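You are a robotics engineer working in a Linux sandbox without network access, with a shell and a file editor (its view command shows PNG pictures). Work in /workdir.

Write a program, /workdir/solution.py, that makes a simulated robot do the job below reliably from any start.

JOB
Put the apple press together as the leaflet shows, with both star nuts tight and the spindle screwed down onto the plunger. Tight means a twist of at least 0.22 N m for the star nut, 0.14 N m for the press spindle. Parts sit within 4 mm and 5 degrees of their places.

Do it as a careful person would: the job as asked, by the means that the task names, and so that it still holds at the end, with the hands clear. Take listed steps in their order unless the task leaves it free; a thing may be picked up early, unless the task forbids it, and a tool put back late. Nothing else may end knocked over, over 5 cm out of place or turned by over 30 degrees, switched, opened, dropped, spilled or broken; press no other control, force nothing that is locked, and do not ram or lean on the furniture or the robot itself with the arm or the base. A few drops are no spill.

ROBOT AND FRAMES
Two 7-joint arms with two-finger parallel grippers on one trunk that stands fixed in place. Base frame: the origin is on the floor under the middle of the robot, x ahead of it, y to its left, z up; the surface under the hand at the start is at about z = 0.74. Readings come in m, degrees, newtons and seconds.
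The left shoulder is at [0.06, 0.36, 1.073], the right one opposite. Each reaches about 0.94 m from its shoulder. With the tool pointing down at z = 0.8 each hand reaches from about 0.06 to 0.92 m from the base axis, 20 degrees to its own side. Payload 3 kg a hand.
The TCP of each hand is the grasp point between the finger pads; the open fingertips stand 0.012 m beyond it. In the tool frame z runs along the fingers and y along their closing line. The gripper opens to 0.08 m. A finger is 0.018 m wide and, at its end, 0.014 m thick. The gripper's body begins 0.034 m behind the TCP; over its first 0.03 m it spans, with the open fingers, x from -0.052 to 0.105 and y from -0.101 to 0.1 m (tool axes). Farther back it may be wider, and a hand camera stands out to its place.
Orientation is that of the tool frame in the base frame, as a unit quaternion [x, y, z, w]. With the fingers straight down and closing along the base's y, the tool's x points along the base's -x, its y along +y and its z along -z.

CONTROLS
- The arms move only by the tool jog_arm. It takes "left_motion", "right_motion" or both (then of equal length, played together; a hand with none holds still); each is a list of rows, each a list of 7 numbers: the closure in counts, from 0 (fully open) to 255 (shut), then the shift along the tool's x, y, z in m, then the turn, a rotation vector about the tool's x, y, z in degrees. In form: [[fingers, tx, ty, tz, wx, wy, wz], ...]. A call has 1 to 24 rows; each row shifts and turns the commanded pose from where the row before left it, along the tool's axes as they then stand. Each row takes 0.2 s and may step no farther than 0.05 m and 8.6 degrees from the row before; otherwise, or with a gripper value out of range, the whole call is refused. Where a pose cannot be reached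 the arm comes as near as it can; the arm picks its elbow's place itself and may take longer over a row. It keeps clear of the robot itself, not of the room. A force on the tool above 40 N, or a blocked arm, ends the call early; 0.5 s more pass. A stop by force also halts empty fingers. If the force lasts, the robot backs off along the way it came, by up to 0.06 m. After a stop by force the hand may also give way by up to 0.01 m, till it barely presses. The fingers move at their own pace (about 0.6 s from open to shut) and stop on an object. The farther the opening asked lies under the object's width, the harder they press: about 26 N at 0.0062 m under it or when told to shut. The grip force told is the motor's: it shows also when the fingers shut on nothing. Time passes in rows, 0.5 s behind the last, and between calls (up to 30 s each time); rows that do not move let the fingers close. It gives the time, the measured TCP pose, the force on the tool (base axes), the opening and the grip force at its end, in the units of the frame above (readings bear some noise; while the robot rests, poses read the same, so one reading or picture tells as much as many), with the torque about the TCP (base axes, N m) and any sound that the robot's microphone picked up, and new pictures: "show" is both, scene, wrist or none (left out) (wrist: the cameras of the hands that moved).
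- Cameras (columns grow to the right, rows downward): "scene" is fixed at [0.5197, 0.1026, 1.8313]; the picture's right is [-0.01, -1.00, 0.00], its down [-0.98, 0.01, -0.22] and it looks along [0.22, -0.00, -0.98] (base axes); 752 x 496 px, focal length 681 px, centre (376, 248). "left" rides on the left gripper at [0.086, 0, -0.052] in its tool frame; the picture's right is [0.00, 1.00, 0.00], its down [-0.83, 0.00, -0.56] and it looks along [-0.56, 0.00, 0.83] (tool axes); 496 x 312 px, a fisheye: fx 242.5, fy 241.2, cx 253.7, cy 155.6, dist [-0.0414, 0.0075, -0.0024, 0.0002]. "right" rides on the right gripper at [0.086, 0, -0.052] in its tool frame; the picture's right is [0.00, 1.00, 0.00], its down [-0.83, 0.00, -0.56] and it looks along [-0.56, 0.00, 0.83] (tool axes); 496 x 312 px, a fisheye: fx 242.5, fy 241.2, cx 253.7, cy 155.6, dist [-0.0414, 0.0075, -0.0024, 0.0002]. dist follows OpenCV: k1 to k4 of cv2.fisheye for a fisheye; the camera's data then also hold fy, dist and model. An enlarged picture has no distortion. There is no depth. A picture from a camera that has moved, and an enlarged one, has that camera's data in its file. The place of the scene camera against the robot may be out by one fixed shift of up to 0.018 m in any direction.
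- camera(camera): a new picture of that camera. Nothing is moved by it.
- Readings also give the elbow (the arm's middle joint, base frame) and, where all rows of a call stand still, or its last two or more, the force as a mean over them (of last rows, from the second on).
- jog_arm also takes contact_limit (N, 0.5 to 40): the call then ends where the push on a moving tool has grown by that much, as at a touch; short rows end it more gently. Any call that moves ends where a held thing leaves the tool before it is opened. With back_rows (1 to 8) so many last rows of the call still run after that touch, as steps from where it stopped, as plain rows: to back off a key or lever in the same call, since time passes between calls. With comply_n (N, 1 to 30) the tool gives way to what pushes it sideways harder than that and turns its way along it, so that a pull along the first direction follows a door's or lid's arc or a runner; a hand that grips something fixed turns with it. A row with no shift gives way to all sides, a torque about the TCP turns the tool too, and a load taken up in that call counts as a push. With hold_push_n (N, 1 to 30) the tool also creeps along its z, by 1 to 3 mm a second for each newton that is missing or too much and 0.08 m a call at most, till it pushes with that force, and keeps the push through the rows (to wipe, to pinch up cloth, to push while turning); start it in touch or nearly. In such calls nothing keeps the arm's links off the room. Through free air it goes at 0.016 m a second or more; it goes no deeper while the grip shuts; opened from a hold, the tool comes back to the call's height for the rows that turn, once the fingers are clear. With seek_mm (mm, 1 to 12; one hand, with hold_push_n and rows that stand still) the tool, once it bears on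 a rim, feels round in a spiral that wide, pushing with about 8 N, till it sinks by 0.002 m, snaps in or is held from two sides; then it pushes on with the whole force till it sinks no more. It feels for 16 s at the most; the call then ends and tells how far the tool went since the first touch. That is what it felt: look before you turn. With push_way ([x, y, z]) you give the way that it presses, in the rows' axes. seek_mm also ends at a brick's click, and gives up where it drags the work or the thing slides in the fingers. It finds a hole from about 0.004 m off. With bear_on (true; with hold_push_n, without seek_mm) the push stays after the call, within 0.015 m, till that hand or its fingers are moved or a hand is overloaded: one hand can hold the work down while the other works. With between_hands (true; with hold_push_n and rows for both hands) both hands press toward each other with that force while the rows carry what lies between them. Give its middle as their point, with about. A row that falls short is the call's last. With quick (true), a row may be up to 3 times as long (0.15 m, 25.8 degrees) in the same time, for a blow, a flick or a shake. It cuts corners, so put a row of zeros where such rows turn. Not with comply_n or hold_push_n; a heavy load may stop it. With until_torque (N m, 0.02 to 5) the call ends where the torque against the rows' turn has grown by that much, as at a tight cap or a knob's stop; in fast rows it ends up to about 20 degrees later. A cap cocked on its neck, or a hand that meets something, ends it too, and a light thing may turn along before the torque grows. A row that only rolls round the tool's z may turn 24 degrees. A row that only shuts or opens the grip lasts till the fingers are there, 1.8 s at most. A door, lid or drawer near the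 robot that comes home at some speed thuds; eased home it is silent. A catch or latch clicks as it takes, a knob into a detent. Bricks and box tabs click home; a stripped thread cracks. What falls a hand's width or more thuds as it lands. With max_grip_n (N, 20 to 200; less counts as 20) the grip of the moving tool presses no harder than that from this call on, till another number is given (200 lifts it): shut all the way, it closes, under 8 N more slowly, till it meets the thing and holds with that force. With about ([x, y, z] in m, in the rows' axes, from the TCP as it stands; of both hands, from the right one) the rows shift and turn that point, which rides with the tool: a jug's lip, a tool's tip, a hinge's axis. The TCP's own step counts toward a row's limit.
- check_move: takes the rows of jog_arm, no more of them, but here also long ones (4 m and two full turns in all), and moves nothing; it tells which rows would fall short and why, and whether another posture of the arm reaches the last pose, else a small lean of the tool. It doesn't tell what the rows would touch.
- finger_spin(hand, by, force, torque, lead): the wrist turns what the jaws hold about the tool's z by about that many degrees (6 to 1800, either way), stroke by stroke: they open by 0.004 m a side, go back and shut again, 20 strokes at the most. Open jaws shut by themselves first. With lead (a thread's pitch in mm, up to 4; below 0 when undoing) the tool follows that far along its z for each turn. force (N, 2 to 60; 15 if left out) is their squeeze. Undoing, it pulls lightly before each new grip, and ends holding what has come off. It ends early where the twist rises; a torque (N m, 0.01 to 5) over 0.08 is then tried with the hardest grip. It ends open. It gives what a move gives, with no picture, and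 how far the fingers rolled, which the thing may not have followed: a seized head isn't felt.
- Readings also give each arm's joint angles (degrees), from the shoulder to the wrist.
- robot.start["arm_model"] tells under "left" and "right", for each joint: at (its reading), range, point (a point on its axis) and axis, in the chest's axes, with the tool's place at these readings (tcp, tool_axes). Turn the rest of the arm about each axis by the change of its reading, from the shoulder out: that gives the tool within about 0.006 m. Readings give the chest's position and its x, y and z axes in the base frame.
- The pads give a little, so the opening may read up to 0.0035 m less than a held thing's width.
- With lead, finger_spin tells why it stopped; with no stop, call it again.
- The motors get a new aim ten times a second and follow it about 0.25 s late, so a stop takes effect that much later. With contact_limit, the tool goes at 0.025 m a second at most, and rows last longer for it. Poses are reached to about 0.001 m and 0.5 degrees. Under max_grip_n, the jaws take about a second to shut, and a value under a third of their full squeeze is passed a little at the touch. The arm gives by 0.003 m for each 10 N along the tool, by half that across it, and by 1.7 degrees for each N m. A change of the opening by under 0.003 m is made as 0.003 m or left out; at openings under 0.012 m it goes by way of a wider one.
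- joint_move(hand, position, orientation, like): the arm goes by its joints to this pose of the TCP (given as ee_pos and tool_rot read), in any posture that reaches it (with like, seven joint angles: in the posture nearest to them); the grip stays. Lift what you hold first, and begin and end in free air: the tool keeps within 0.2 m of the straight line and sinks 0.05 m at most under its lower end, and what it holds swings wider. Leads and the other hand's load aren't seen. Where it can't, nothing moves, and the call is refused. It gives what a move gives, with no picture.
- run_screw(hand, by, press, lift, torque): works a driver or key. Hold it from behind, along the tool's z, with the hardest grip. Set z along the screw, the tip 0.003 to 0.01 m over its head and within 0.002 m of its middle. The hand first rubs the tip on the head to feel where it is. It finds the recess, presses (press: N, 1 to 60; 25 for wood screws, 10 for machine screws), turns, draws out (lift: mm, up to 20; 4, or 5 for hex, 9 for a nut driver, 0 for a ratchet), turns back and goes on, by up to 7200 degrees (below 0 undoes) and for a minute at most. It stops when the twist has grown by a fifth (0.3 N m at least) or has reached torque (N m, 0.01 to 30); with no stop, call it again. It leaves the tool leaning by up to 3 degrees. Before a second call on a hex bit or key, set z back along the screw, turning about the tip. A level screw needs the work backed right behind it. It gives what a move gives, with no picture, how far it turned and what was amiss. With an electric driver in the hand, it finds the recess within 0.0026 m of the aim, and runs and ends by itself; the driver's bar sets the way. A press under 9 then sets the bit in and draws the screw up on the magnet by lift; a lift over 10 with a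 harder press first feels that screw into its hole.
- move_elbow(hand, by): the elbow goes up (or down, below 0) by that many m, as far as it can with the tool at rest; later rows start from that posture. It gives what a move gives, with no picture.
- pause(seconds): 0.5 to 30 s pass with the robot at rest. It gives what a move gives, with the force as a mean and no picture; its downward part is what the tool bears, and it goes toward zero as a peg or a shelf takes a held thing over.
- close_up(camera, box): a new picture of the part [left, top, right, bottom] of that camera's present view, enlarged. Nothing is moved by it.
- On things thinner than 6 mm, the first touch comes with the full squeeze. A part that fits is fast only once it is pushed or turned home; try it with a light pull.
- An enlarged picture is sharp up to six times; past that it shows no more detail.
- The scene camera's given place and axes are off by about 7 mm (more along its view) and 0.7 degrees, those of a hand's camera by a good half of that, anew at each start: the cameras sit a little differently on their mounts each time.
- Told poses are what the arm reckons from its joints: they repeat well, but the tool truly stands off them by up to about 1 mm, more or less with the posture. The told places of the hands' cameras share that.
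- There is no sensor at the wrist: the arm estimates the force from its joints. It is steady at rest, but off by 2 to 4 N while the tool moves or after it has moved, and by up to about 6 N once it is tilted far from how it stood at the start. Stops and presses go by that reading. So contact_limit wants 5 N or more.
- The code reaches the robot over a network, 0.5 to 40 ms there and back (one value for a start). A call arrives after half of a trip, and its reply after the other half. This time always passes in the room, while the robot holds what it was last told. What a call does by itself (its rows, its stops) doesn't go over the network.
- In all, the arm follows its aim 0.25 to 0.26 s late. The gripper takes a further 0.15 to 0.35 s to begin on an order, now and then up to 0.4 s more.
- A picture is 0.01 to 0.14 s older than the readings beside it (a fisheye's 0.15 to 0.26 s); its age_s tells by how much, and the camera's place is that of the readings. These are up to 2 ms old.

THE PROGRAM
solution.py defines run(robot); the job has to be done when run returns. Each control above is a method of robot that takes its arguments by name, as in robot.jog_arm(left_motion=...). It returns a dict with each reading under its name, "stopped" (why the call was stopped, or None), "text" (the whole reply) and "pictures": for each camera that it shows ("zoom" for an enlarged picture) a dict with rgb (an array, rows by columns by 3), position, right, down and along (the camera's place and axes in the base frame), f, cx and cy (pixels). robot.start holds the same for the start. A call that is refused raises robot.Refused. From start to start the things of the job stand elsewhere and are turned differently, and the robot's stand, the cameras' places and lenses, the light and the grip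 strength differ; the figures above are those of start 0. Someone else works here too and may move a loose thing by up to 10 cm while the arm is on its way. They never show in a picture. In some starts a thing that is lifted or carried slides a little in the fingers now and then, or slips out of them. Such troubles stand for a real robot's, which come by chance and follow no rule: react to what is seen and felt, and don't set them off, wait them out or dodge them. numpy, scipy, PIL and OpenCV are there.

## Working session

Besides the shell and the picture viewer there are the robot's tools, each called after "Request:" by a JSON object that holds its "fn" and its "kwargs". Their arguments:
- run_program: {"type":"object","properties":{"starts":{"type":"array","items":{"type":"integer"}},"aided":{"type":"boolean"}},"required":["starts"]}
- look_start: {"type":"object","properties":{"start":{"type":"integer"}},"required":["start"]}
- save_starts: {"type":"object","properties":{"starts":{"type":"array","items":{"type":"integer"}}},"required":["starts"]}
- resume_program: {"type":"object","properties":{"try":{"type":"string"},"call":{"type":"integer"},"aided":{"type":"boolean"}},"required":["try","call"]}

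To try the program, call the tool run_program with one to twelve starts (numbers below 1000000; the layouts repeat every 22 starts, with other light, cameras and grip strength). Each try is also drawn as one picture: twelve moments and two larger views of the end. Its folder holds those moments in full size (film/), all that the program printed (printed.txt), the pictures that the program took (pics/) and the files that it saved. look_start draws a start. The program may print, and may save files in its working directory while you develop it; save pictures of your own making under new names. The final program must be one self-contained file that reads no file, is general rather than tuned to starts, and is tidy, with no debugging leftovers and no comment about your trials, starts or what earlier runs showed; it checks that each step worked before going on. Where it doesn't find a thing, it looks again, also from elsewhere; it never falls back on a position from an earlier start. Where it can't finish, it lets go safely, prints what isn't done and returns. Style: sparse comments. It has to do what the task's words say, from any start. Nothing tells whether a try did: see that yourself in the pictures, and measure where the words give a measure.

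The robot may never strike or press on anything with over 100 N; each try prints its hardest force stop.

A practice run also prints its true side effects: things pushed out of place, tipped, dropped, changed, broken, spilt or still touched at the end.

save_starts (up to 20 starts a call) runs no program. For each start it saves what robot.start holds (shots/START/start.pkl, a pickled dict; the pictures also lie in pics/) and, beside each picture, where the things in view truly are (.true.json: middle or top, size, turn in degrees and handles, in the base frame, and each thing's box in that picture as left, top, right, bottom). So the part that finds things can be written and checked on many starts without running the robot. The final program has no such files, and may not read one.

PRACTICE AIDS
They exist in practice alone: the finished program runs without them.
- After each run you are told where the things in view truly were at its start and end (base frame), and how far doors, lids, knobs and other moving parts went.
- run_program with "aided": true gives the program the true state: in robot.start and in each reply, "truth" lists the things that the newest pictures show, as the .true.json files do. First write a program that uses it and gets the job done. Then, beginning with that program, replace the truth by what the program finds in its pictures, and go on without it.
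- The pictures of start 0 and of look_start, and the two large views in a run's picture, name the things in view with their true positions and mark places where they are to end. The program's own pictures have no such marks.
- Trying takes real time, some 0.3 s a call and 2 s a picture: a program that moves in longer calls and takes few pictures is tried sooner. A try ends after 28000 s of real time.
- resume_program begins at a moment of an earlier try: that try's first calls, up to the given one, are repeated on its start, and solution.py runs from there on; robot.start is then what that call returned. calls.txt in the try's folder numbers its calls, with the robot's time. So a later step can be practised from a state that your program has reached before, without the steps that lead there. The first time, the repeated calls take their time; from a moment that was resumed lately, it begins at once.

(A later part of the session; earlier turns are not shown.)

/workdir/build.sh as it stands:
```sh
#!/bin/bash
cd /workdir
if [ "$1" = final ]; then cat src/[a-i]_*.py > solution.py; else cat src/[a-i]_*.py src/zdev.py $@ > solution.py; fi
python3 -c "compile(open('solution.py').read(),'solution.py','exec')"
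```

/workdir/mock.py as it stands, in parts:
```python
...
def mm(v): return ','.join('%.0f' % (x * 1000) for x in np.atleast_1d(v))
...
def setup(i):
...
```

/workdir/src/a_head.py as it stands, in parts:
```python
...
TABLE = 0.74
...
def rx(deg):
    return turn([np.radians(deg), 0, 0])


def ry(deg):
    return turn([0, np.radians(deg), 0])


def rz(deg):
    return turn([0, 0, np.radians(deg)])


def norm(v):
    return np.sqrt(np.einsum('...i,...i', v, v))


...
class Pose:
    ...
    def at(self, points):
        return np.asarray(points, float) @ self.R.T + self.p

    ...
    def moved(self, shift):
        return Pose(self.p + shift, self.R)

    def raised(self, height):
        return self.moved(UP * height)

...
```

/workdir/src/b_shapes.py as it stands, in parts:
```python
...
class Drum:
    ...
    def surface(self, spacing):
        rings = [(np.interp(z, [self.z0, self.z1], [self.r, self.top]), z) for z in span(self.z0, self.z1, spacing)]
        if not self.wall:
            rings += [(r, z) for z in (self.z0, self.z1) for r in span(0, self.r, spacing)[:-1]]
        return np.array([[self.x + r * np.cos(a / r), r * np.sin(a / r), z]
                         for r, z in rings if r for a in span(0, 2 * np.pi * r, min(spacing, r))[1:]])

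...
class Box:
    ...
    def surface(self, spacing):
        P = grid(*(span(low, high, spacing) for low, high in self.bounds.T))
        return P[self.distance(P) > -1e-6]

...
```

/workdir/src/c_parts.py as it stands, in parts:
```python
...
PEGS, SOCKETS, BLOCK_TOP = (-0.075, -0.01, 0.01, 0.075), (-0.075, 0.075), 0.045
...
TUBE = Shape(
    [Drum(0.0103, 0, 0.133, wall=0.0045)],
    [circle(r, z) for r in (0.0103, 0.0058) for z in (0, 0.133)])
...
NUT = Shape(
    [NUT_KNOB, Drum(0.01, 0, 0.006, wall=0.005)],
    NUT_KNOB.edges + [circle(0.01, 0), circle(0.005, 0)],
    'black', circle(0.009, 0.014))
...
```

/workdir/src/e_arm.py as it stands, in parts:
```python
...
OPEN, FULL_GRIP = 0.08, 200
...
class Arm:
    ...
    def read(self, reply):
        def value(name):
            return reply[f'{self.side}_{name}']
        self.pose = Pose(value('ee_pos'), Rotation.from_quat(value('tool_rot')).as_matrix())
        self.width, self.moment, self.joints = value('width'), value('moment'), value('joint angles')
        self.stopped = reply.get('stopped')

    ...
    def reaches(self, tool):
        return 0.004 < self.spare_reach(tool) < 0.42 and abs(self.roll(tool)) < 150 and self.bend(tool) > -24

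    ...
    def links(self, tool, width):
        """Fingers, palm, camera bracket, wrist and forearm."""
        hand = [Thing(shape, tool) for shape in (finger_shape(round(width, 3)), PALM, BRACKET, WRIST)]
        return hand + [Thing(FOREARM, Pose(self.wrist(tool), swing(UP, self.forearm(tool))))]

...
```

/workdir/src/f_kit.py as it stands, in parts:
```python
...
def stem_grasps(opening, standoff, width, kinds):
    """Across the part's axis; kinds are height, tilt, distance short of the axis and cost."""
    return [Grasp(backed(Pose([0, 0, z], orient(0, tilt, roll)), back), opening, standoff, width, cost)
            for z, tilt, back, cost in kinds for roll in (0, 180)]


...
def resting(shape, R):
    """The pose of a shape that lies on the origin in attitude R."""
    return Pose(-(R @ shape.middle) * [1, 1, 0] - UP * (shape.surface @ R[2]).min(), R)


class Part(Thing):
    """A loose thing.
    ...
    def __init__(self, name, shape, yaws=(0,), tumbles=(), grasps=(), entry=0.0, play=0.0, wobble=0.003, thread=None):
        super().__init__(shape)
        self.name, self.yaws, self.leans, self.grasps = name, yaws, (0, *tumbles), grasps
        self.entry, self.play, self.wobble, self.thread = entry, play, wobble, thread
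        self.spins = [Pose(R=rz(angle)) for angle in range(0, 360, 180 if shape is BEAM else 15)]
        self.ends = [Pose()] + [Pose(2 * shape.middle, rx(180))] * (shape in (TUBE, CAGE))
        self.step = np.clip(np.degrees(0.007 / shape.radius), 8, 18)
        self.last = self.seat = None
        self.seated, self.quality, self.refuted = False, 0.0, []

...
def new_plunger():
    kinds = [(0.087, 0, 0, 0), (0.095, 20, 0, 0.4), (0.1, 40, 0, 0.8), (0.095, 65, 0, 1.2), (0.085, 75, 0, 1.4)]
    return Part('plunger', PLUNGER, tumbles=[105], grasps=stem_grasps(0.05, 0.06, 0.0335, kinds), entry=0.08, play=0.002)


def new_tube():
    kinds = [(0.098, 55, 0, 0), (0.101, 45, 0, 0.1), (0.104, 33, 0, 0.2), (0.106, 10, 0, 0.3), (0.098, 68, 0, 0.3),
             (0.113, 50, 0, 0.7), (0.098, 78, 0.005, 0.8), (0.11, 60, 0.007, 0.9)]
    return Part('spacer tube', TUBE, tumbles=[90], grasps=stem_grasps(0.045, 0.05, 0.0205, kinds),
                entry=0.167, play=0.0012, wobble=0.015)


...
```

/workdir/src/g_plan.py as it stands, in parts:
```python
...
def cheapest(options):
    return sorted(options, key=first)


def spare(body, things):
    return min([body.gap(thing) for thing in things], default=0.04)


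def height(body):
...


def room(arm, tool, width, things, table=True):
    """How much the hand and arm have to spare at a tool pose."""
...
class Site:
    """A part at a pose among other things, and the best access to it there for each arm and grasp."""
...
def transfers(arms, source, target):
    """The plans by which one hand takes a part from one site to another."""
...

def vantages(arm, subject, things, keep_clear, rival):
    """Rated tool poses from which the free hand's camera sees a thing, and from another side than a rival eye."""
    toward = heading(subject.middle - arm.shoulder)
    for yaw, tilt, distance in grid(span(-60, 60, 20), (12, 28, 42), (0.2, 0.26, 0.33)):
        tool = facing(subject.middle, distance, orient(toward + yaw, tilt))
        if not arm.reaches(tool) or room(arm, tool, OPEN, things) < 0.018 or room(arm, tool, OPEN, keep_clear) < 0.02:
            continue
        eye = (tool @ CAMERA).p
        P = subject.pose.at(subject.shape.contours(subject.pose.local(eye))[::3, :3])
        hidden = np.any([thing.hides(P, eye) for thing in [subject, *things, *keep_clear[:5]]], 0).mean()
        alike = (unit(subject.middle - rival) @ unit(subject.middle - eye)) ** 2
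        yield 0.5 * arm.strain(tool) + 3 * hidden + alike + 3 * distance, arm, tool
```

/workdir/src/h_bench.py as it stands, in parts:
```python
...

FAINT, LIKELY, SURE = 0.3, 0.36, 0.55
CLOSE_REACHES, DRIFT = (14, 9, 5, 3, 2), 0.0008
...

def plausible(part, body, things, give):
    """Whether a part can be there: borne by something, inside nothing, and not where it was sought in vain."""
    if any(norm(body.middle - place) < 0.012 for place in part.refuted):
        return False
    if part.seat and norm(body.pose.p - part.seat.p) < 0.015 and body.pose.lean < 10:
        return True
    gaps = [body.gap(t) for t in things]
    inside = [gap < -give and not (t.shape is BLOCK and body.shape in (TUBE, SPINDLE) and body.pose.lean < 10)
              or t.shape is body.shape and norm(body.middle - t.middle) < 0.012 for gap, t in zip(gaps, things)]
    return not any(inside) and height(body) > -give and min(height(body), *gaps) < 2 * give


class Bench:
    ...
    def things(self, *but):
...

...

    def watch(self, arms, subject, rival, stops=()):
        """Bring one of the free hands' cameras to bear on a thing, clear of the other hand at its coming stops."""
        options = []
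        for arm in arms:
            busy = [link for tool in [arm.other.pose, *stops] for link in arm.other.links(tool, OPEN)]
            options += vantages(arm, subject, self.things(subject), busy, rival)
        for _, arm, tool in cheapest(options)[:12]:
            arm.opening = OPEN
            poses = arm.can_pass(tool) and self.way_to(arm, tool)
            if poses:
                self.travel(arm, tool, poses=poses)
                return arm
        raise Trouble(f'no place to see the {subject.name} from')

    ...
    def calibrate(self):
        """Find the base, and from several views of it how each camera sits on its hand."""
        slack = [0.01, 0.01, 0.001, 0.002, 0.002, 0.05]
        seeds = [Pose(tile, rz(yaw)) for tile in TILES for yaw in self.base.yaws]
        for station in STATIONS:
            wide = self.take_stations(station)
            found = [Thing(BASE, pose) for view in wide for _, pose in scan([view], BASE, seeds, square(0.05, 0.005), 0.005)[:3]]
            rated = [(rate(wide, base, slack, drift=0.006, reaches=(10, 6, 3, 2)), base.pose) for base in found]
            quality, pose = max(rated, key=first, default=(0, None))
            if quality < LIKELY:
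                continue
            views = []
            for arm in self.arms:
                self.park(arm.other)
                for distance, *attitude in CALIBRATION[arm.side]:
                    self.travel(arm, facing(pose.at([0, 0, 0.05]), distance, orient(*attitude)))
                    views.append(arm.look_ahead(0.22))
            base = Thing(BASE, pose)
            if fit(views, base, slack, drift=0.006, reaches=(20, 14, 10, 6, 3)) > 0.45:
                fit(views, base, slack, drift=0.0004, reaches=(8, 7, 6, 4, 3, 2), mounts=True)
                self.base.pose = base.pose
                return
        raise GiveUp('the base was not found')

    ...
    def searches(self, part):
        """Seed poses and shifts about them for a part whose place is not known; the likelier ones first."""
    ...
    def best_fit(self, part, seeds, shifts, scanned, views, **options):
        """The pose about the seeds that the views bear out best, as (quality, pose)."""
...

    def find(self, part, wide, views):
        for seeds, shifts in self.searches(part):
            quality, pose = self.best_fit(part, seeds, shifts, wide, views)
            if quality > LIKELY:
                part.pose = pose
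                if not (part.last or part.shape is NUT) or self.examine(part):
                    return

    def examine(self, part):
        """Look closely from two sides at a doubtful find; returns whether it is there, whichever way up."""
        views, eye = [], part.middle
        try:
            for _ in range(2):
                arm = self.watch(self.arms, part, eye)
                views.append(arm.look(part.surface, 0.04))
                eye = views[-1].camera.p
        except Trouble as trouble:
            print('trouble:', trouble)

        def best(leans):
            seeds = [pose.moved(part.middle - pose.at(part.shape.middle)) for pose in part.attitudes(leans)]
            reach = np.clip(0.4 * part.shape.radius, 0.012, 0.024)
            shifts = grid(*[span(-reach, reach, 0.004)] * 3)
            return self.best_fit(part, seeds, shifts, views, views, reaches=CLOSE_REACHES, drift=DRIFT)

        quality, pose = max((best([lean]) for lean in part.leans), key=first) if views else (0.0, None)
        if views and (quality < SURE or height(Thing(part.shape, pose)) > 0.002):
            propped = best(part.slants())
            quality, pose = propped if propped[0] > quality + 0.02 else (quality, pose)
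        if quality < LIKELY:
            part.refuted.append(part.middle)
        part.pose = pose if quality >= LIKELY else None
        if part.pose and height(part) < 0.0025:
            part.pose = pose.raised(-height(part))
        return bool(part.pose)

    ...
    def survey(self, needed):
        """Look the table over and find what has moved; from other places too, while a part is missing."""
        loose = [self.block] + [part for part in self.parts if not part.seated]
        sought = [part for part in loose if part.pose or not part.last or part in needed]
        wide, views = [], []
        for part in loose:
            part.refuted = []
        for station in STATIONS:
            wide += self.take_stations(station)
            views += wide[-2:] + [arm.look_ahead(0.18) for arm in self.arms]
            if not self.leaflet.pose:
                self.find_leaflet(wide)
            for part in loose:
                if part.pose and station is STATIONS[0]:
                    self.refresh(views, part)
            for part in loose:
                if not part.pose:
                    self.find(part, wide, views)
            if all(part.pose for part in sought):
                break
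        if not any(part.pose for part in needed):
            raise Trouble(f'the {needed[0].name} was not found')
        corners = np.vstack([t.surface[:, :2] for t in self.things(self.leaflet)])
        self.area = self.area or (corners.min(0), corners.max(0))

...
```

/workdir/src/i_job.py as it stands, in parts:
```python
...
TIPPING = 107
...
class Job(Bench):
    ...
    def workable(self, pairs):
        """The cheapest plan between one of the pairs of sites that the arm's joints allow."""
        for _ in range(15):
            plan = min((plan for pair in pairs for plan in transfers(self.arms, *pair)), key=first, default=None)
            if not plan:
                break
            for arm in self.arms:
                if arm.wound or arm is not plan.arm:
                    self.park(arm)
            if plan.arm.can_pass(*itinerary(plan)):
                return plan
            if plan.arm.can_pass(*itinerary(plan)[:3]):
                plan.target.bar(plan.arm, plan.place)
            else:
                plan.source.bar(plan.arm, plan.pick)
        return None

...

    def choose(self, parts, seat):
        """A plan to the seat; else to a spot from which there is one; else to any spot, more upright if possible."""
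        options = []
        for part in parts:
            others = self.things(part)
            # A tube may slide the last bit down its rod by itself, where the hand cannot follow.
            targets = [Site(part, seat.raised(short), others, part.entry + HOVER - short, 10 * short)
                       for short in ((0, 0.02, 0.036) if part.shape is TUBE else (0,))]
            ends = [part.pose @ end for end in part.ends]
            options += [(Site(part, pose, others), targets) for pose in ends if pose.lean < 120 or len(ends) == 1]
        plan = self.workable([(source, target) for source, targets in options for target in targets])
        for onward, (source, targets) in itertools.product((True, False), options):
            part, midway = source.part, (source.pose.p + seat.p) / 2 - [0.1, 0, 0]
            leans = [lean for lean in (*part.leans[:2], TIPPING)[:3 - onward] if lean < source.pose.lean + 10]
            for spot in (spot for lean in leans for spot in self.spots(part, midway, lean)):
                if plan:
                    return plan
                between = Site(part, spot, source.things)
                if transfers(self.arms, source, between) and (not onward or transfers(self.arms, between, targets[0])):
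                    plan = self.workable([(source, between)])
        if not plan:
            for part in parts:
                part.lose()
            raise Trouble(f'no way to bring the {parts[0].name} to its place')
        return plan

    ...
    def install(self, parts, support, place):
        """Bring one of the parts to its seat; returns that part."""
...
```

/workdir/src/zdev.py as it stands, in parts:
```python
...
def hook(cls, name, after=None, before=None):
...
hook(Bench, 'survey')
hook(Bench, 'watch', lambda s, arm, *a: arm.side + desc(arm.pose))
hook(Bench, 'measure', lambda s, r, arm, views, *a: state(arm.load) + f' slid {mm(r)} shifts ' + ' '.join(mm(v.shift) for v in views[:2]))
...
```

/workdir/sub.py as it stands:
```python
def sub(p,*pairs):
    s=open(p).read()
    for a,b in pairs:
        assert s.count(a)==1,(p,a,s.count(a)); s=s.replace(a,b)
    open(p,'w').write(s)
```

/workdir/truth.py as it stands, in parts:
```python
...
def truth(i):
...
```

```bash
cd /workdir && cat mock.py; grep -E "best_fit plunger" runs/039_start18/dev.txt | sed -n 14,26p | cut -c1-120; sed -n '/DROP spacer/,/examine spacer tube (/p' runs/039_start20/dev.txt | cut -c1-150
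```

```text
import glob,pickle,sys,time
for f in sorted(glob.glob('/workdir/src/[a-i]_*.py')): exec(compile(open(f).read(),f,'exec'))
from truth import truth
def mm(v): return ','.join('%.0f' % (x * 1000) for x in np.atleast_1d(v))
def desc(t,a=None): return f'b{a.bend(t):.0f} '*1 + desc0(t) if a else desc0(t)
def desc0(t): return f'lean{np.degrees(np.arccos(-t.axis[2])):.0f}@{heading(t.axis):.0f} cam{t.yaw:.0f}'
class Robot:
    class Refused(Exception): pass
    def __init__(s,i): s.start=pickle.load(open(f'/workdir/shots/{i}/start.pkl','rb'))
PATH=[]
def follow(self,poses,**o):
    for a,b in zip([self.aim]+poses,poses):
        s=a.inverse()@b; assert norm(s.p)<0.05 and np.degrees(norm(rotvec(s.R)))<8.6,(norm(s.p),np.degrees(norm(rotvec(s.R))))
    if poses: self.pose=self.aim=poses[-1]
    self.width=self.opening if self.opening else self.grasp.width if self.load else WANT[0]
    if self.load: self.carry(); PATH.append([height(Thing(self.load.shape,p@self.grip)) for p in poses])
    return False
Arm.follow=follow; Arm.can_follow=lambda s,*p: True; Arm.rest=lambda s,*a: None; Arm.look=lambda s,*a: None
WANT=[0]
class Mock(Job):
    verbose=False
    def calibrate(s): pass
    def survey(s,needed):
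        s.take_stations(STATIONS[0])
        for p in needed:
            if not p.pose:
                lean=min(p.leans,key=lambda l:abs(l-p.last.lean)); m=p.last.at(p.shape.middle)
                p.pose=resting(p.shape,rz(heading(p.last.axis))@ry(lean)).moved([*m[:2],TABLE])
    def spot_check(s,*a): return 0
    def measure(s,*a): return 0
    def pick(s,plan): WANT[0]=plan.grasp.width; super().pick(plan)
    def lower(s,arm,goal,*a): arm.move(goal)
    def inspect(s,*a): pass
    def choose(s,parts,seat):
        t=time.time(); p=super().choose(parts,seat); part=p.source.part; g=p.target.pose
        s.notes.append(f'{part.name[-5:]}:{p.arm.side[0]}{part.grasps.index(p.grasp)} {p.cost:.1f} b{p.arm.bend(p.pick):.0f}/{p.arm.bend(p.place):.0f}'+(('+'+mm(g.p[2]-seat.p[2]))*bool(g.p[2]>seat.p[2]) if norm((g.p-seat.p)[:2])<1e-3 else ' RELAY'+mm(g.p[:2])+' lean%.0f'%g.lean))
        if s.verbose: print(s.notes[-1],'pick',desc(p.pick,p.arm),'place',desc(p.place,p.arm),'%.1fs'%(time.time()-t))
        return p
    def watch(s,*a):
        t=time.time(); arm=super().watch(*a)
        if s.verbose: print('    watch',arm.side,mm(arm.pose.p),desc(arm.pose),'%.1fs'%(time.time()-t))
    def travel(s,arm,goal,*a,**k):
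        t=time.time(); super().travel(arm,goal,*a,**k)
        if s.verbose and (arm.load or time.time()-t>1): print('    travel',arm.side,'%.1fs'%(time.time()-t),arm.load and mm(PATH[-1][::3]))
    def fasten(s,parts,support,place):
        part=s.install(parts,support,place); g=part.grasps[0]; site=Site(part,part.pose,s.things(part),0)
        (c,tool),arm=min(((site.access(arm,g),arm) for arm in s.arms),key=lambda i:i[0][0]); assert tool
        s.park(arm.other); s.come_to(arm,part,g,tool); arm.move(backed(tool,g.standoff)); part.pose=part.pose.raised(-part.thread.travel)
    def persist(s,action,*d): action(*d)
def setup(i):
    j=Mock(Robot(i)); j.notes=[]; T=truth(i)
    def get(n): return [Pose([*t['centre'][:2],t['foot_top_z'][0]],rz(t['yaw'])) for t in T if t['name']==n]
    j.base.pose=Pose([0.77,0.11,0.74],rz(90)); j.leaflet.pose=Pose([1.005,0.35,0.873],rz(-84)@rx(60))
    for p,n in ((j.dish,'juice dish'),(j.cage,'slatted cage'),(j.plunger,'press plunger'),(j.beam,'cross beam'),(j.spindle,'press spindle')): p.pose=get(n)[0]
    for p,q in zip(j.tubes+j.nuts,get('spacer tube')+get('star nut')): p.pose=q
    j.block.pose=Pose([*(j.spindle.pose.p-0.075*j.spindle.pose.R[:,0])[:2],0.74],j.spindle.pose.R)
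    c=np.vstack([t.surface[:,:2] for t in j.things(j.leaflet)]); j.area=(c.min(0),c.max(0))
    return j
if __name__=='__main__':
    for i in map(int,sys.argv[1:]):
        j=setup(i); j.verbose=len(sys.argv)==2; t=time.time()
        try: j.assemble()
        except Trouble as e: j.notes.append('TROUBLE '+str(e))
        print(i,'%.0fs'%(time.time()-t),' | '.join(j.notes),flush=True)
 233 best_fit plunger seeds 1 -> 0.37 (765.5,109.8,811.3) lean1  [1s c339 v77]
 234 best_fit plunger seeds 44 -> 0.00  [1s c339 v77]
 240 best_fit plunger seeds 593 -> 0.34 (762.3,110.5,819.0) lean4  [6s c339 v77]
 253 best_fit plunger seeds 2 -> 0.00  [0s c361 v82]
 256 best_fit plunger seeds 405 -> 0.19 (847.7,245.8,772.6) lean106  [3s c361 v82]
 262 best_fit plunger seeds 900 -> 0.00  [6s c361 v82]
 263 best_fit plunger seeds 84 -> 0.55 (807.2,456.2,809.3) lean11  [1s c361 v82]
 271 best_fit plunger seeds 1 -> 0.00  [1s c371 v84]
 271 best_fit plunger seeds 44 -> 0.30 (841.2,473.9,777.5) lean103  [1s c371 v84]
 276 best_fit plunger seeds 593 -> 0.22 (837.0,472.2,782.2) lean111  [4s c371 v84]
 290 best_fit plunger seeds 3696 -> 0.63 (845.2,461.8,774.2) lean103  [14s c371 v84]
 301 best_fit plunger seeds 1 -> 0.14 (828.8,449.4,798.8) lean2  [0s c383 v86]
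 302 best_fit plunger seeds 44 -> 0.75 (847.4,471.0,768.7) lean105  [1s c383 v86]
 328 ## DROP spacer tube at 1/14 from 830.6,-119.0,864.5 w 0.0 -> [('770.0,213.0,823.0', 0), ('830.0,-133.0,851.0', 0)]
 328 !! travel: the spacer tube slipped out of the right hand q [] call 477 view 98
 334 best_fit spacer tube seeds 4 -> 0.25 (819.1,-116.0,852.9) lean3  [0s c489 v102]
 335 best_fit spacer tube seeds 2 -> 0.28 (779.5,18.2,829.9) lean1  [0s c489 v102]
 337 best_fit spacer tube seeds 414 -> 0.39 (882.0,-184.7,747.1) lean91  [3s c489 v102]
 340    call 492 jog_arm ['stops so far: 1, the hardest at 40 N', 'stopped in row 15 (right hand): the force on the tool passed its limit at 40 N (the
 340 !! travel: the right hand was stopped on its way q [] call 493 view 102
 340 examine spacer tube None  [3s c493 v102]
 343 best_fit spacer tube seeds 598 -> 0.60 (830.5,-135.1,851.7) lean1  [3s c493 v102]
 347 watch right(802.5,-176.4,955.6) lean12@56 camdir-123  [3s c496 v102]
 349 watch left(751.2,-32.0,968.1) lean28@-53 camdir128  [2s c501 v103]
 351 best_fit spacer tube seeds 1 -> 0.52 (829.7,-131.0,851.8) lean3  [1s c503 v104]
 352 best_fit spacer tube seeds 45 -> 0.26 (855.5,-125.8,836.1) lean90  [1s c503 v104]
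 354 best_fit spacer tube seeds 325 -> 0.52 (829.2,-130.9,851.9) lean3  [2s c503 v104]
 354 examine spacer tube (827.6,-128.3,785.4) lean3.0 | true-est 0.3,-1.0,-0.8 tilt 0  [10s c503 v104]
```

```bash
cd /workdir && python3 - <<'E'
from sub import sub
sub('src/f_kit.py',("""(0.095, 65, 0, 1.2), (0.085, 75, 0, 1.4)]
""","""(0.095, 65, 0, 1.2), (0.085, 75, 0, 1.4),
             (0.08, 90, 0, 1.5), (0.08, 105, 0, 1.5), (0.092, 120, 0, 1.6), (0.1, 135, 0, 1.8)]
"""))
E
cat > cover.py <<'E'
import sys
from mock import *
import random
ORDER=['dish','cage','plunger','tube','tube2','beam','nut','nut2','spindle']
def stage(j,k):
    used=[]
    for name,act,parts,support,place in j.undone[:k]:
        p=[p for p in parts if not p.seated][0]; p.seat=support.pose@Pose(place); p.pose=p.seat.raised(-p.thread.travel if p.thread else 0); p.seated=True
    del j.undone[:k]
def trial(name,lean,seed,verbose=False):
    rng=random.Random(seed); j=setup(seed%22); k=ORDER.index(name); stage(j,k); j.verbose=verbose
    _,act,parts,support,place=j.undone[0]
    p=[p for p in parts if not p.seated][-1]
    for o in parts:
        if o is not p and not o.seated: o.seated=True
    side=1 if k<3 else -1
    while True:
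        x,y,yaw=rng.uniform(0.56,0.93),0.11+side*rng.uniform(-0.15,0.45),rng.uniform(-180,180)
        R=rz(yaw)@(rx(lean) if name=='beam' else ry(lean))
        p.pose=resting(p.shape,R).moved([x,y,TABLE])
        if spare(p,j.things(p))>0.0 and p.surface[:,0].min()>0.52: break
    g=spare(p,j.things(p)); t=time.time()
    try: j.install([p],support,place); ok='ok  '
    except Trouble as e: ok='FAIL'; j.notes.append(str(e)[:28])
    print(ok,name,lean,seed,'(%.2f,%.2f) yaw %4.0f gap %s %.0fs'%(x,y,yaw,mm(g),time.time()-t),' | '.join(j.notes),flush=True)
if __name__=='__main__':
    for s in range(int(sys.argv[3]),int(sys.argv[4])): trial(sys.argv[1],int(sys.argv[2]),s,int(sys.argv[4])-int(sys.argv[3])==1)
E
export OMP_NUM_THREADS=1; (timeout 500 python3 cover.py plunger 105 0 24 > c1.txt 2>&1 &  timeout 500 python3 cover.py tube2 90 0 24 > c2.txt 2>&1; wait); cut -c1-170 c1.txt c2.txt
```

```text
FAIL plunger 105 0 (0.87,0.41) yaw  -29 gap 2 1s no way to bring the plunger 
ok   plunger 105 1 (0.61,0.47) yaw   95 gap 40 2s unger:l9 3.6 b37/24 RELAY615,243 lean0 | unger:l0 0.3 b31/57
ok   plunger 105 2 (0.59,0.46) yaw   85 gap 40 3s unger:l6 3.7 b52/15 RELAY677,303 lean0 | unger:l0 0.3 b36/57
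ok   plunger 105 3 (0.65,0.29) yaw  -47 gap 12 31s unger:l12 1.9 b29/5 RELAY594,157 lean105 | unger:l9 3.9 b45/3 RELAY621,125 lean0 | unger:l0 0.3 b35/57
ok   plunger 105 4 (0.64,0.28) yaw  -80 gap 23 31s unger:l12 1.7 b27/27 RELAY600,191 lean105 | unger:l9 3.6 b48/7 RELAY627,276 lean0 | unger:l0 0.3 b31/57
ok   plunger 105 5 (0.79,0.41) yaw  106 gap 40 2s unger:l9 3.6 b40/17 RELAY622,257 lean0 | unger:l0 0.3 b31/57
FAIL plunger 105 6 (0.85,0.45) yaw   -5 gap 12 174s unger:l14 2.1 b43/14 RELAY646,284 lean105 | unger:l12 2.0 b37/6 RELAY628,260 lean105 | unger:r13 1.8 b39/39 RELAY628,2
ok   plunger 105 7 (0.58,0.26) yaw -167 gap 40 2s unger:r6 3.1 b4/7 RELAY634,297 lean0 | unger:l0 0.3 b32/57
ok   plunger 105 8 (0.64,0.54) yaw -135 gap 40 2s unger:l11 3.9 b7/121 RELAY628,338 lean0 | unger:l0 0.3 b31/57
ok   plunger 105 9 (0.62,0.10) yaw -140 gap 2 2s unger:r9 3.7 b-7/21 RELAY619,122 lean0 | unger:l0 0.3 b35/57
ok   plunger 105 10 (0.64,0.45) yaw  116 gap 40 2s unger:l9 3.5 b17/15 RELAY626,259 lean0 | unger:l0 0.3 b32/57
ok   plunger 105 11 (0.73,0.30) yaw  153 gap 5 2s unger:l11 3.7 b12/127 RELAY622,270 lean0 | unger:l0 0.3 b31/57
ok   plunger 105 12 (0.74,0.35) yaw   60 gap 40 2s unger:l9 3.7 b70/35 RELAY620,217 lean0 | unger:l0 0.3 b32/57
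ok   plunger 105 13 (0.66,0.37) yaw   66 gap 40 2s unger:l9 3.7 b55/39 RELAY620,205 lean0 | unger:l0 0.3 b32/57
ok   plunger 105 14 (0.60,0.38) yaw   55 gap 40 2s unger:l6 3.6 b69/27 RELAY620,205 lean0 | unger:l0 0.3 b32/57
ok   plunger 105 15 (0.62,0.55) yaw -174 gap 40 2s unger:l11 4.0 b9/124 RELAY655,320 lean0 | unger:l0 0.3 b34/57
ok   plunger 105 16 (0.66,0.34) yaw -176 gap 40 2s unger:l11 3.9 b6/128 RELAY625,285 lean0 | unger:l0 0.3 b31/57
ok   plunger 105 17 (0.75,0.44) yaw  166 gap 40 2s unger:l11 3.8 b16/125 RELAY668,303 lean0 | unger:l0 0.3 b35/57
ok   plunger 105 18 (0.63,0.36) yaw  -60 gap 40 28s unger:l12 1.6 b26/28 RELAY584,224 lean105 | unger:l11 4.0 b33/130 RELAY632,291 lean0 | unger:l0 0.3 b32/57
ok   plunger 105 19 (0.81,0.43) yaw    7 gap 40 36s unger:l12 1.6 b56/32 RELAY610,296 lean105 | unger:l11 4.3 b54/127 RELAY625,257 lean0 | unger:l0 0.3 b32/57
FAIL plunger 105 20 (0.90,0.37) yaw   96 gap 4 2s no way to bring the plunger 
ok   plunger 105 21 (0.62,0.37) yaw   49 gap 40 2s unger:l6 3.5 b75/11 RELAY653,294 lean0 | unger:l0 0.3 b34/57
FAIL plunger 105 22 (0.91,0.04) yaw -171 gap 9 4s no way to bring the plunger 
ok   plunger 105 23 (0.78,0.35) yaw   44 gap 40 3s unger:l11 4.2 b68/112 RELAY615,204 lean0 | unger:l0 0.3 b32/57
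ok   tube2 90 0 (0.66,-0.05) yaw  -34 gap 2 2s  tube:r14 2.9 b17/22
FAIL tube2 90 1 (0.84,0.26) yaw  -20 gap 10 3s no way to bring the spacer t
FAIL tube2 90 2 (0.91,-0.31) yaw -160 gap 29 4s no way to bring the spacer t
ok   tube2 90 3 (0.56,-0.24) yaw  -87 gap 33 1s  tube:r15 3.1 b20/12+20
ok   tube2 90 4 (0.62,0.22) yaw  -35 gap 13 4s  tube:l13 3.0 b4/30
ok   tube2 90 5 (0.66,-0.29) yaw   96 gap 4 1s  tube:r15 3.1 b36/12+20
ok   tube2 90 6 (0.66,0.26) yaw   59 gap 32 2s  tube:l15 2.8 b55/8
ok   tube2 90 7 (0.72,-0.24) yaw -135 gap 15 1s  tube:r13 4.3 b17/71+36
ok   tube2 90 8 (0.65,0.25) yaw  -84 gap 27 1s  tube:l15 2.8 b20/8
ok   tube2 90 9 (0.62,0.12) yaw -140 gap 15 2s  tube:l14 2.8 b12/8
ok   tube2 90 10 (0.92,-0.32) yaw   41 gap 40 1s  tube:r15 2.9 b27/12+20
FAIL tube2 90 11 (0.93,-0.34) yaw  122 gap 40 4s no way to bring the spacer t
ok   tube2 90 12 (0.61,0.25) yaw  -45 gap 24 4s  tube:l13 3.0 b5/30
FAIL tube2 90 13 (0.66,-0.15) yaw   66 gap 17 4s no way to bring the spacer t
FAIL tube2 90 14 (0.91,0.10) yaw  -88 gap 34 4s no way to bring the spacer t
FAIL tube2 90 15 (0.92,0.25) yaw   85 gap 3 4s no way to bring the spacer t
FAIL tube2 90 16 (0.91,0.11) yaw  142 gap 6 4s no way to bring the spacer t
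FAIL tube2 90 17 (0.89,-0.12) yaw  -69 gap 13 5s no way to bring the spacer t
FAIL tube2 90 18 (0.91,0.12) yaw  -95 gap 24 4s no way to bring the spacer t
FAIL tube2 90 19 (0.67,0.17) yaw  -86 gap 9 4s no way to bring the spacer t
FAIL tube2 90 20 (0.90,-0.15) yaw   96 gap 15 5s no way to bring the spacer t
FAIL tube2 90 21 (0.93,-0.18) yaw  135 gap 34 4s no way to bring the spacer t
ok   tube2 90 22 (0.78,-0.30) yaw   67 gap 1 1s  tube:r15 3.0 b24/12+20
ok   tube2 90 23 (0.57,0.21) yaw   76 gap 40 2s  tube:l15 2.8 b28/8
```

```bash
cd /workdir && python3 - <<'E'
import glob,re,collections,numpy as np
Q=collections.defaultdict(list); X=collections.defaultdict(list)
for f in glob.glob('runs/03[189]*/dev.txt')+glob.glob('runs/029*/dev.txt'):
    L=open(f).read().split('\n'); seen=False
    for i,l in enumerate(L):
        if ' choose ' in l: break
        m=re.search(r'best_fit (.*) seeds (\d+) -> ([\d.]+)',l)
        if m and (' find ' in L[i+1] or 'watch' in L[i+1]): Q[m[1]].append(float(m[3]))
    for i,l in enumerate(L):
        m=re.search(r'examine ([a-z ]+) (\(|None)',l)
        if m:
            j=i-1; qs=[]
            while 'best_fit' in L[j]: qs.append(float(re.search(r'-> ([\d.]+)',L[j])[1])); j-=1
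            e=re.search(r'true-est ([-\d.,]+)',l); err=np.linalg.norm(eval(e[1])) if e else -1
            X[m[1]].append('%.2f%s'%(max(qs+[0]),'' if 0<=err<6 else 'N' if err<0 else 'BAD'))
for k,v in Q.items(): print(k,sorted(v))
for k,v in X.items(): print('EX',k,' '.join(sorted(v)))
E
```

```text
peg block [0.59, 0.61, 0.64, 0.65, 0.65, 0.66, 0.66, 0.66, 0.66, 0.66, 0.67, 0.67, 0.68, 0.69, 0.74, 0.75]
cross beam [0.79, 0.79, 0.79, 0.8, 0.81, 0.81, 0.81, 0.82, 0.82, 0.83, 0.83, 0.83, 0.83, 0.84, 0.85, 0.85]
juice dish [0.55, 0.58, 0.58, 0.59, 0.6, 0.61, 0.63, 0.63, 0.65, 0.65, 0.65, 0.71, 0.71, 0.71, 0.72, 0.75]
cage [0.7, 0.7, 0.7, 0.71, 0.71, 0.72, 0.73, 0.73, 0.73, 0.74, 0.74, 0.75, 0.75, 0.76, 0.77, 0.77]
spindle [0.64, 0.65, 0.67, 0.67, 0.68, 0.68, 0.68, 0.69, 0.7, 0.7, 0.71, 0.72, 0.72, 0.72, 0.73, 0.75]
plunger [0.64, 0.66, 0.67, 0.68, 0.68, 0.69, 0.71, 0.71, 0.71, 0.71, 0.71, 0.73, 0.73, 0.74, 0.75, 0.78]
spacer tube [0.55, 0.56, 0.57, 0.58, 0.59, 0.6, 0.6, 0.6, 0.6, 0.61, 0.61, 0.61, 0.61, 0.61, 0.62, 0.62, 0.62, 0.62, 0.63, 0.63, 0.63, 0.63, 0.63, 0.64, 0.64, 0.64, 0.64, 0.65, 0.65, 0.65, 0.66, 0.66]
star nut [0.05, 0.2, 0.2, 0.2, 0.33, 0.43, 0.51, 0.53, 0.54, 0.55, 0.55, 0.56, 0.56, 0.57, 0.58, 0.58, 0.58, 0.58, 0.58, 0.59, 0.59, 0.59, 0.6, 0.6, 0.6, 0.61, 0.61, 0.61, 0.61, 0.61, 0.62, 0.63, 0.63, 0.63, 0.63, 0.63, 0.66]
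EX star nut 0.00N 0.00N 0.08N 0.16N 0.20N 0.58 0.58 0.60 0.60 0.61 0.61 0.62 0.63 0.64 0.65 0.66 0.67 0.67 0.68 0.68 0.68 0.68 0.68 0.70 0.70 0.71 0.71 0.71 0.72 0.73 0.75
EX juice dish 0.72 0.73 0.75 0.76 0.77
EX cage 0.64 0.67 0.69 0.70 0.73 0.75
EX plunger 0.23N 0.25N 0.30N 0.37BAD 0.42BAD 0.46BAD 0.49 0.53 0.54 0.54 0.58 0.72 0.72 0.73 0.73 0.73 0.75 0.75 0.78
EX spacer tube 0.00N 0.52 0.53 0.60 0.65
EX cross beam 0.14N 0.16N 0.18N 0.18N 0.85
EX spindle 0.61 0.61 0.61 0.62 0.63 0.64 0.65
```

```bash
cd /workdir && python3 - <<'E'
from sub import sub
sub('src/f_kit.py',
("""    return Part('spacer tube', TUBE, tumbles=[90], grasps=stem_grasps(0.045, 0.05, 0.0205, kinds),
                entry=0.167, play=0.0012, wobble=0.015)""",
"""    lying = [(0.118, 60, 0.007, 1.4), (0.115, 78, 0.004, 1.5), (0.09, 90, 0.003, 1.6), (0.12, 90, 0.003, 1.7)]
    grasps = stem_grasps(0.045, 0.05, 0.0205, kinds) + stem_grasps(0.031, 0.04, 0.0205, lying)
    return Part('spacer tube', TUBE, tumbles=[90], grasps=grasps, entry=0.167, play=0.0012, wobble=0.015)"""),
("self.seated, self.quality, self.refuted = False, 0.0, []","self.seated, self.quality, self.refuted, self.elusive = False, 0.0, [], False"))
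sub('src/g_plan.py',
("def vantages(arm, subject, things, keep_clear, rival):","def vantages(arm, subject, things, keep_clear, rival, floor):"),
("        if not arm.reaches(tool) or room(arm, tool, OPEN, things) < 0.018 or room(arm, tool, OPEN, keep_clear) < 0.02:\n            continue\n",
 "        if not arm.reaches(tool) or min(map(height, arm.links(tool, OPEN))) < floor:\n            continue\n        if room(arm, tool, OPEN, things) < 0.018 or room(arm, tool, OPEN, keep_clear) < 0.02:\n            continue\n"))
sub('src/h_bench.py',
("FAINT, LIKELY, SURE = 0.3, 0.36, 0.55","FAINT, LIKELY, GOOD, SURE = 0.3, 0.36, 0.48, 0.55"),
("def watch(self, arms, subject, rival, stops=()):","def watch(self, arms, subject, rival, stops=(), floor=0.0):"),
("busy, rival)","busy, rival, floor)"),
("""    def find(self, part, wide, views):
        for seeds, shifts in self.searches(part):
            quality, pose = self.best_fit(part, seeds, shifts, wide, views)
            if quality > LIKELY:
                part.pose = pose
                if not (part.last or part.shape is NUT) or self.examine(part):
                    return
""","""    def hints(self, part, wide, views):
        \"\"\"Where the views from afar suggest a part, as (quality, pose); the weak hints come last.\"\"\"
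        weak = []
        for seeds, shifts in self.searches(part):
            hint = self.best_fit(part, seeds, shifts, wide, views)
            if hint[0] > GOOD:
                yield hint
            elif hint[0] > LIKELY:
                weak.append(hint)
        for quality, pose in cheapest(weak)[::-1]:
            if not refuted(part, pose):
                yield quality, pose

    def find(self, part, wide, views):
        for quality, part.pose in self.hints(part, wide, views):
            plain = quality > GOOD and not part.last and part.shape is not NUT
            if plain or self.examine(part):
                return
"""),
("""def plausible(part, body, things, give):
    \"\"\"Whether a part can be there: borne by something, inside nothing, and not where it was sought in vain.\"\"\"
    if any(norm(body.middle - place) < 0.012 for place in part.refuted):
""","""def refuted(part, pose):
    return any(norm(pose.at(part.shape.middle) - place) < 0.012 for place in part.refuted)


def plausible(part, body, things, give):
    \"\"\"Whether a part can be there: borne by something, inside nothing, and not where it was sought in vain.\"\"\"
    if refuted(part, body.pose):
"""),
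("""        views, eye = [], part.middle
        try:
            for _ in range(2):
                arm = self.watch(self.arms, part, eye)
""","""        views, eye = [], part.middle
        floor = max([BLOCK_TOP + p.shape.bounds[1, 2] + 0.01 for p in self.parts if p is part or not p.pose])
        try:
            for _ in range(2):
                arm = self.watch(self.arms, part, eye, floor=floor)
"""),
("""        if quality < LIKELY:
            part.refuted.append(part.middle)
        part.pose = pose if quality >= LIKELY else None
        if part.pose and height(part) < 0.0025:
            part.pose = pose.raised(-height(part))
        return bool(part.pose)
""","""        if quality < (LIKELY if part.elusive else GOOD):
            part.refuted.append(part.middle)
            part.pose = None
            return False
        part.pose, part.elusive = pose, False
        if height(part) < 0.0025:
            part.pose = pose.raised(-height(part))
        return True
"""),
("""        if not any(part.pose for part in needed):
""","""        for part in sought:
            part.elusive = not part.pose
        if not any(part.pose for part in needed):
"""))
s=open('src/i_job.py').read()
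a=s.index("        for onward, (source, targets) in"); b=s.index("        if not plan:\n            for part in parts")
s=s[:a]+"        for source, targets in options:\n            plan = plan or self.relay(source, targets)\n"+s[b:]
a=s.index("    def choose(self")
s=s[:a]+'''    def relay(self, source, goals):
        """A plan to a spot from which the goals are fewer moves away; else to one where the part lies more upright."""
        part, midway = source.part, (source.pose.p + goals[0].pose.p) / 2 - [0.1, 0, 0]

        def sites(lean):
            return (Site(part, spot, source.things) for spot in self.spots(part, midway, lean))

        def leads_on(site):
            site.cost = min([plan.cost for goal in goals for plan in transfers(self.arms, site, goal)], default=0.0)
            return site.cost > 0

        for lean in part.leans[:1 + (source.pose.lean > 60)]:
            useful = list(itertools.islice(filter(leads_on, sites(lean)), 8 if lean else 4))
            plan = self.workable([(source, site) for site in useful])
            if plan:
                return plan
            goals = goals + useful
        spots = (site for lean in (*part.leans[1:2], TIPPING) if lean < source.pose.lean - 10 for site in sites(lean))
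        return next(filter(None, (self.workable([(source, site)]) for site in spots)), None)

'''+s[a:]
open('src/i_job.py','w').write(s)
sub('src/i_job.py',('''"""A plan to the seat; else to a spot from which there is one; else to any spot, more upright if possible."""''','''"""A plan that brings one of the parts to the seat, or at least nearer to that."""'''))
sub('src/zdev.py',("hook(Bench, 'watch', lambda s, arm, *a:","hook(Bench, 'watch', lambda s, arm, *a, **k:"))
sub('mock.py',("def watch(s,*a):","def watch(s,*a,**k):"),("super().watch(*a)","super().watch(*a,**k)"))
E
export OMP_NUM_THREADS=1; (timeout 500 python3 cover.py plunger 105 0 24 > c1.txt 2>&1 &  timeout 500 python3 cover.py tube2 90 0 24 > c2.txt 2>&1; wait); grep -v "lean0 | unger:l0" c1.txt | cut -c1-170; grep lean105 c1.txt | cut -c1-170;  cut -c1-170 c2.txt
```

```text
FAIL plunger 105 0 (0.87,0.41) yaw  -29 gap 2 4s no way to bring the plunger 
FAIL plunger 105 20 (0.90,0.37) yaw   96 gap 4 4s no way to bring the plunger 
FAIL plunger 105 22 (0.91,0.04) yaw -171 gap 9 7s no way to bring the plunger 
ok   plunger 105 3 (0.65,0.29) yaw  -47 gap 12 9s unger:l12 5.0 b29/24 RELAY648,291 lean105 | unger:r9 3.4 b9/22 RELAY621,125 lean0 | unger:l0 0.3 b35/57
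ok   plunger 105 4 (0.64,0.28) yaw  -80 gap 23 7s unger:l12 5.4 b27/27 RELAY580,249 lean105 | unger:l6 3.8 b82/15 RELAY627,314 lean0 | unger:l0 0.3 b31/57
ok   plunger 105 6 (0.85,0.45) yaw   -5 gap 12 7s unger:l14 5.4 b43/44 RELAY712,311 lean105 | unger:r6 3.1 b6/-12 RELAY628,323 lean0 | unger:l0 0.3 b31/57
ok   plunger 105 18 (0.63,0.36) yaw  -60 gap 40 7s unger:l12 4.8 b26/23 RELAY679,318 lean105 | unger:r6 3.1 b3/-8 RELAY632,330 lean0 | unger:l0 0.3 b31/57
ok   plunger 105 19 (0.81,0.43) yaw    7 gap 40 7s unger:l12 4.7 b56/27 RELAY712,323 lean105 | unger:r6 3.0 b8/-9 RELAY625,334 lean0 | unger:l0 0.3 b31/57
ok   tube2 90 0 (0.66,-0.05) yaw  -34 gap 2 4s  tube:r14 2.9 b17/22
FAIL tube2 90 1 (0.84,0.26) yaw  -20 gap 10 24s no way to bring the spacer t
FAIL tube2 90 2 (0.91,-0.31) yaw -160 gap 29 23s no way to bring the spacer t
ok   tube2 90 3 (0.56,-0.24) yaw  -87 gap 33 2s  tube:r15 3.1 b20/12+20
ok   tube2 90 4 (0.62,0.22) yaw  -35 gap 13 4s  tube:l13 3.0 b4/30
ok   tube2 90 5 (0.66,-0.29) yaw   96 gap 4 2s  tube:r15 3.1 b36/12+20
ok   tube2 90 6 (0.66,0.26) yaw   59 gap 32 2s  tube:l15 2.8 b55/8
ok   tube2 90 7 (0.72,-0.24) yaw -135 gap 15 1s  tube:r13 4.3 b17/71+36
ok   tube2 90 8 (0.65,0.25) yaw  -84 gap 27 2s  tube:l15 2.8 b20/8
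ok   tube2 90 9 (0.62,0.12) yaw -140 gap 15 3s  tube:l14 2.8 b12/8
ok   tube2 90 10 (0.92,-0.32) yaw   41 gap 40 1s  tube:r15 2.9 b27/12+20
FAIL tube2 90 11 (0.93,-0.34) yaw  122 gap 40 22s no way to bring the spacer t
ok   tube2 90 12 (0.61,0.25) yaw  -45 gap 24 4s  tube:l13 3.0 b5/30
ok   tube2 90 13 (0.66,-0.15) yaw   66 gap 17 1s  tube:r17 4.0 b-1/13+20
FAIL tube2 90 14 (0.91,0.10) yaw  -88 gap 34 21s no way to bring the spacer t
FAIL tube2 90 15 (0.92,0.25) yaw   85 gap 3 21s no way to bring the spacer t
FAIL tube2 90 16 (0.91,0.11) yaw  142 gap 6 17s no way to bring the spacer t
FAIL tube2 90 17 (0.89,-0.12) yaw  -69 gap 13 21s no way to bring the spacer t
FAIL tube2 90 18 (0.91,0.12) yaw  -95 gap 24 22s no way to bring the spacer t
FAIL tube2 90 19 (0.67,0.17) yaw  -86 gap 9 17s no way to bring the spacer t
FAIL tube2 90 20 (0.90,-0.15) yaw   96 gap 15 18s no way to bring the spacer t
FAIL tube2 90 21 (0.93,-0.18) yaw  135 gap 34 20s no way to bring the spacer t
ok   tube2 90 22 (0.78,-0.30) yaw   67 gap 1 2s  tube:r15 3.0 b24/12+20
ok   tube2 90 23 (0.57,0.21) yaw   76 gap 40 3s  tube:l15 2.8 b28/8
```

```bash
cd /workdir && ./build.sh
```

```text
(no output)
```

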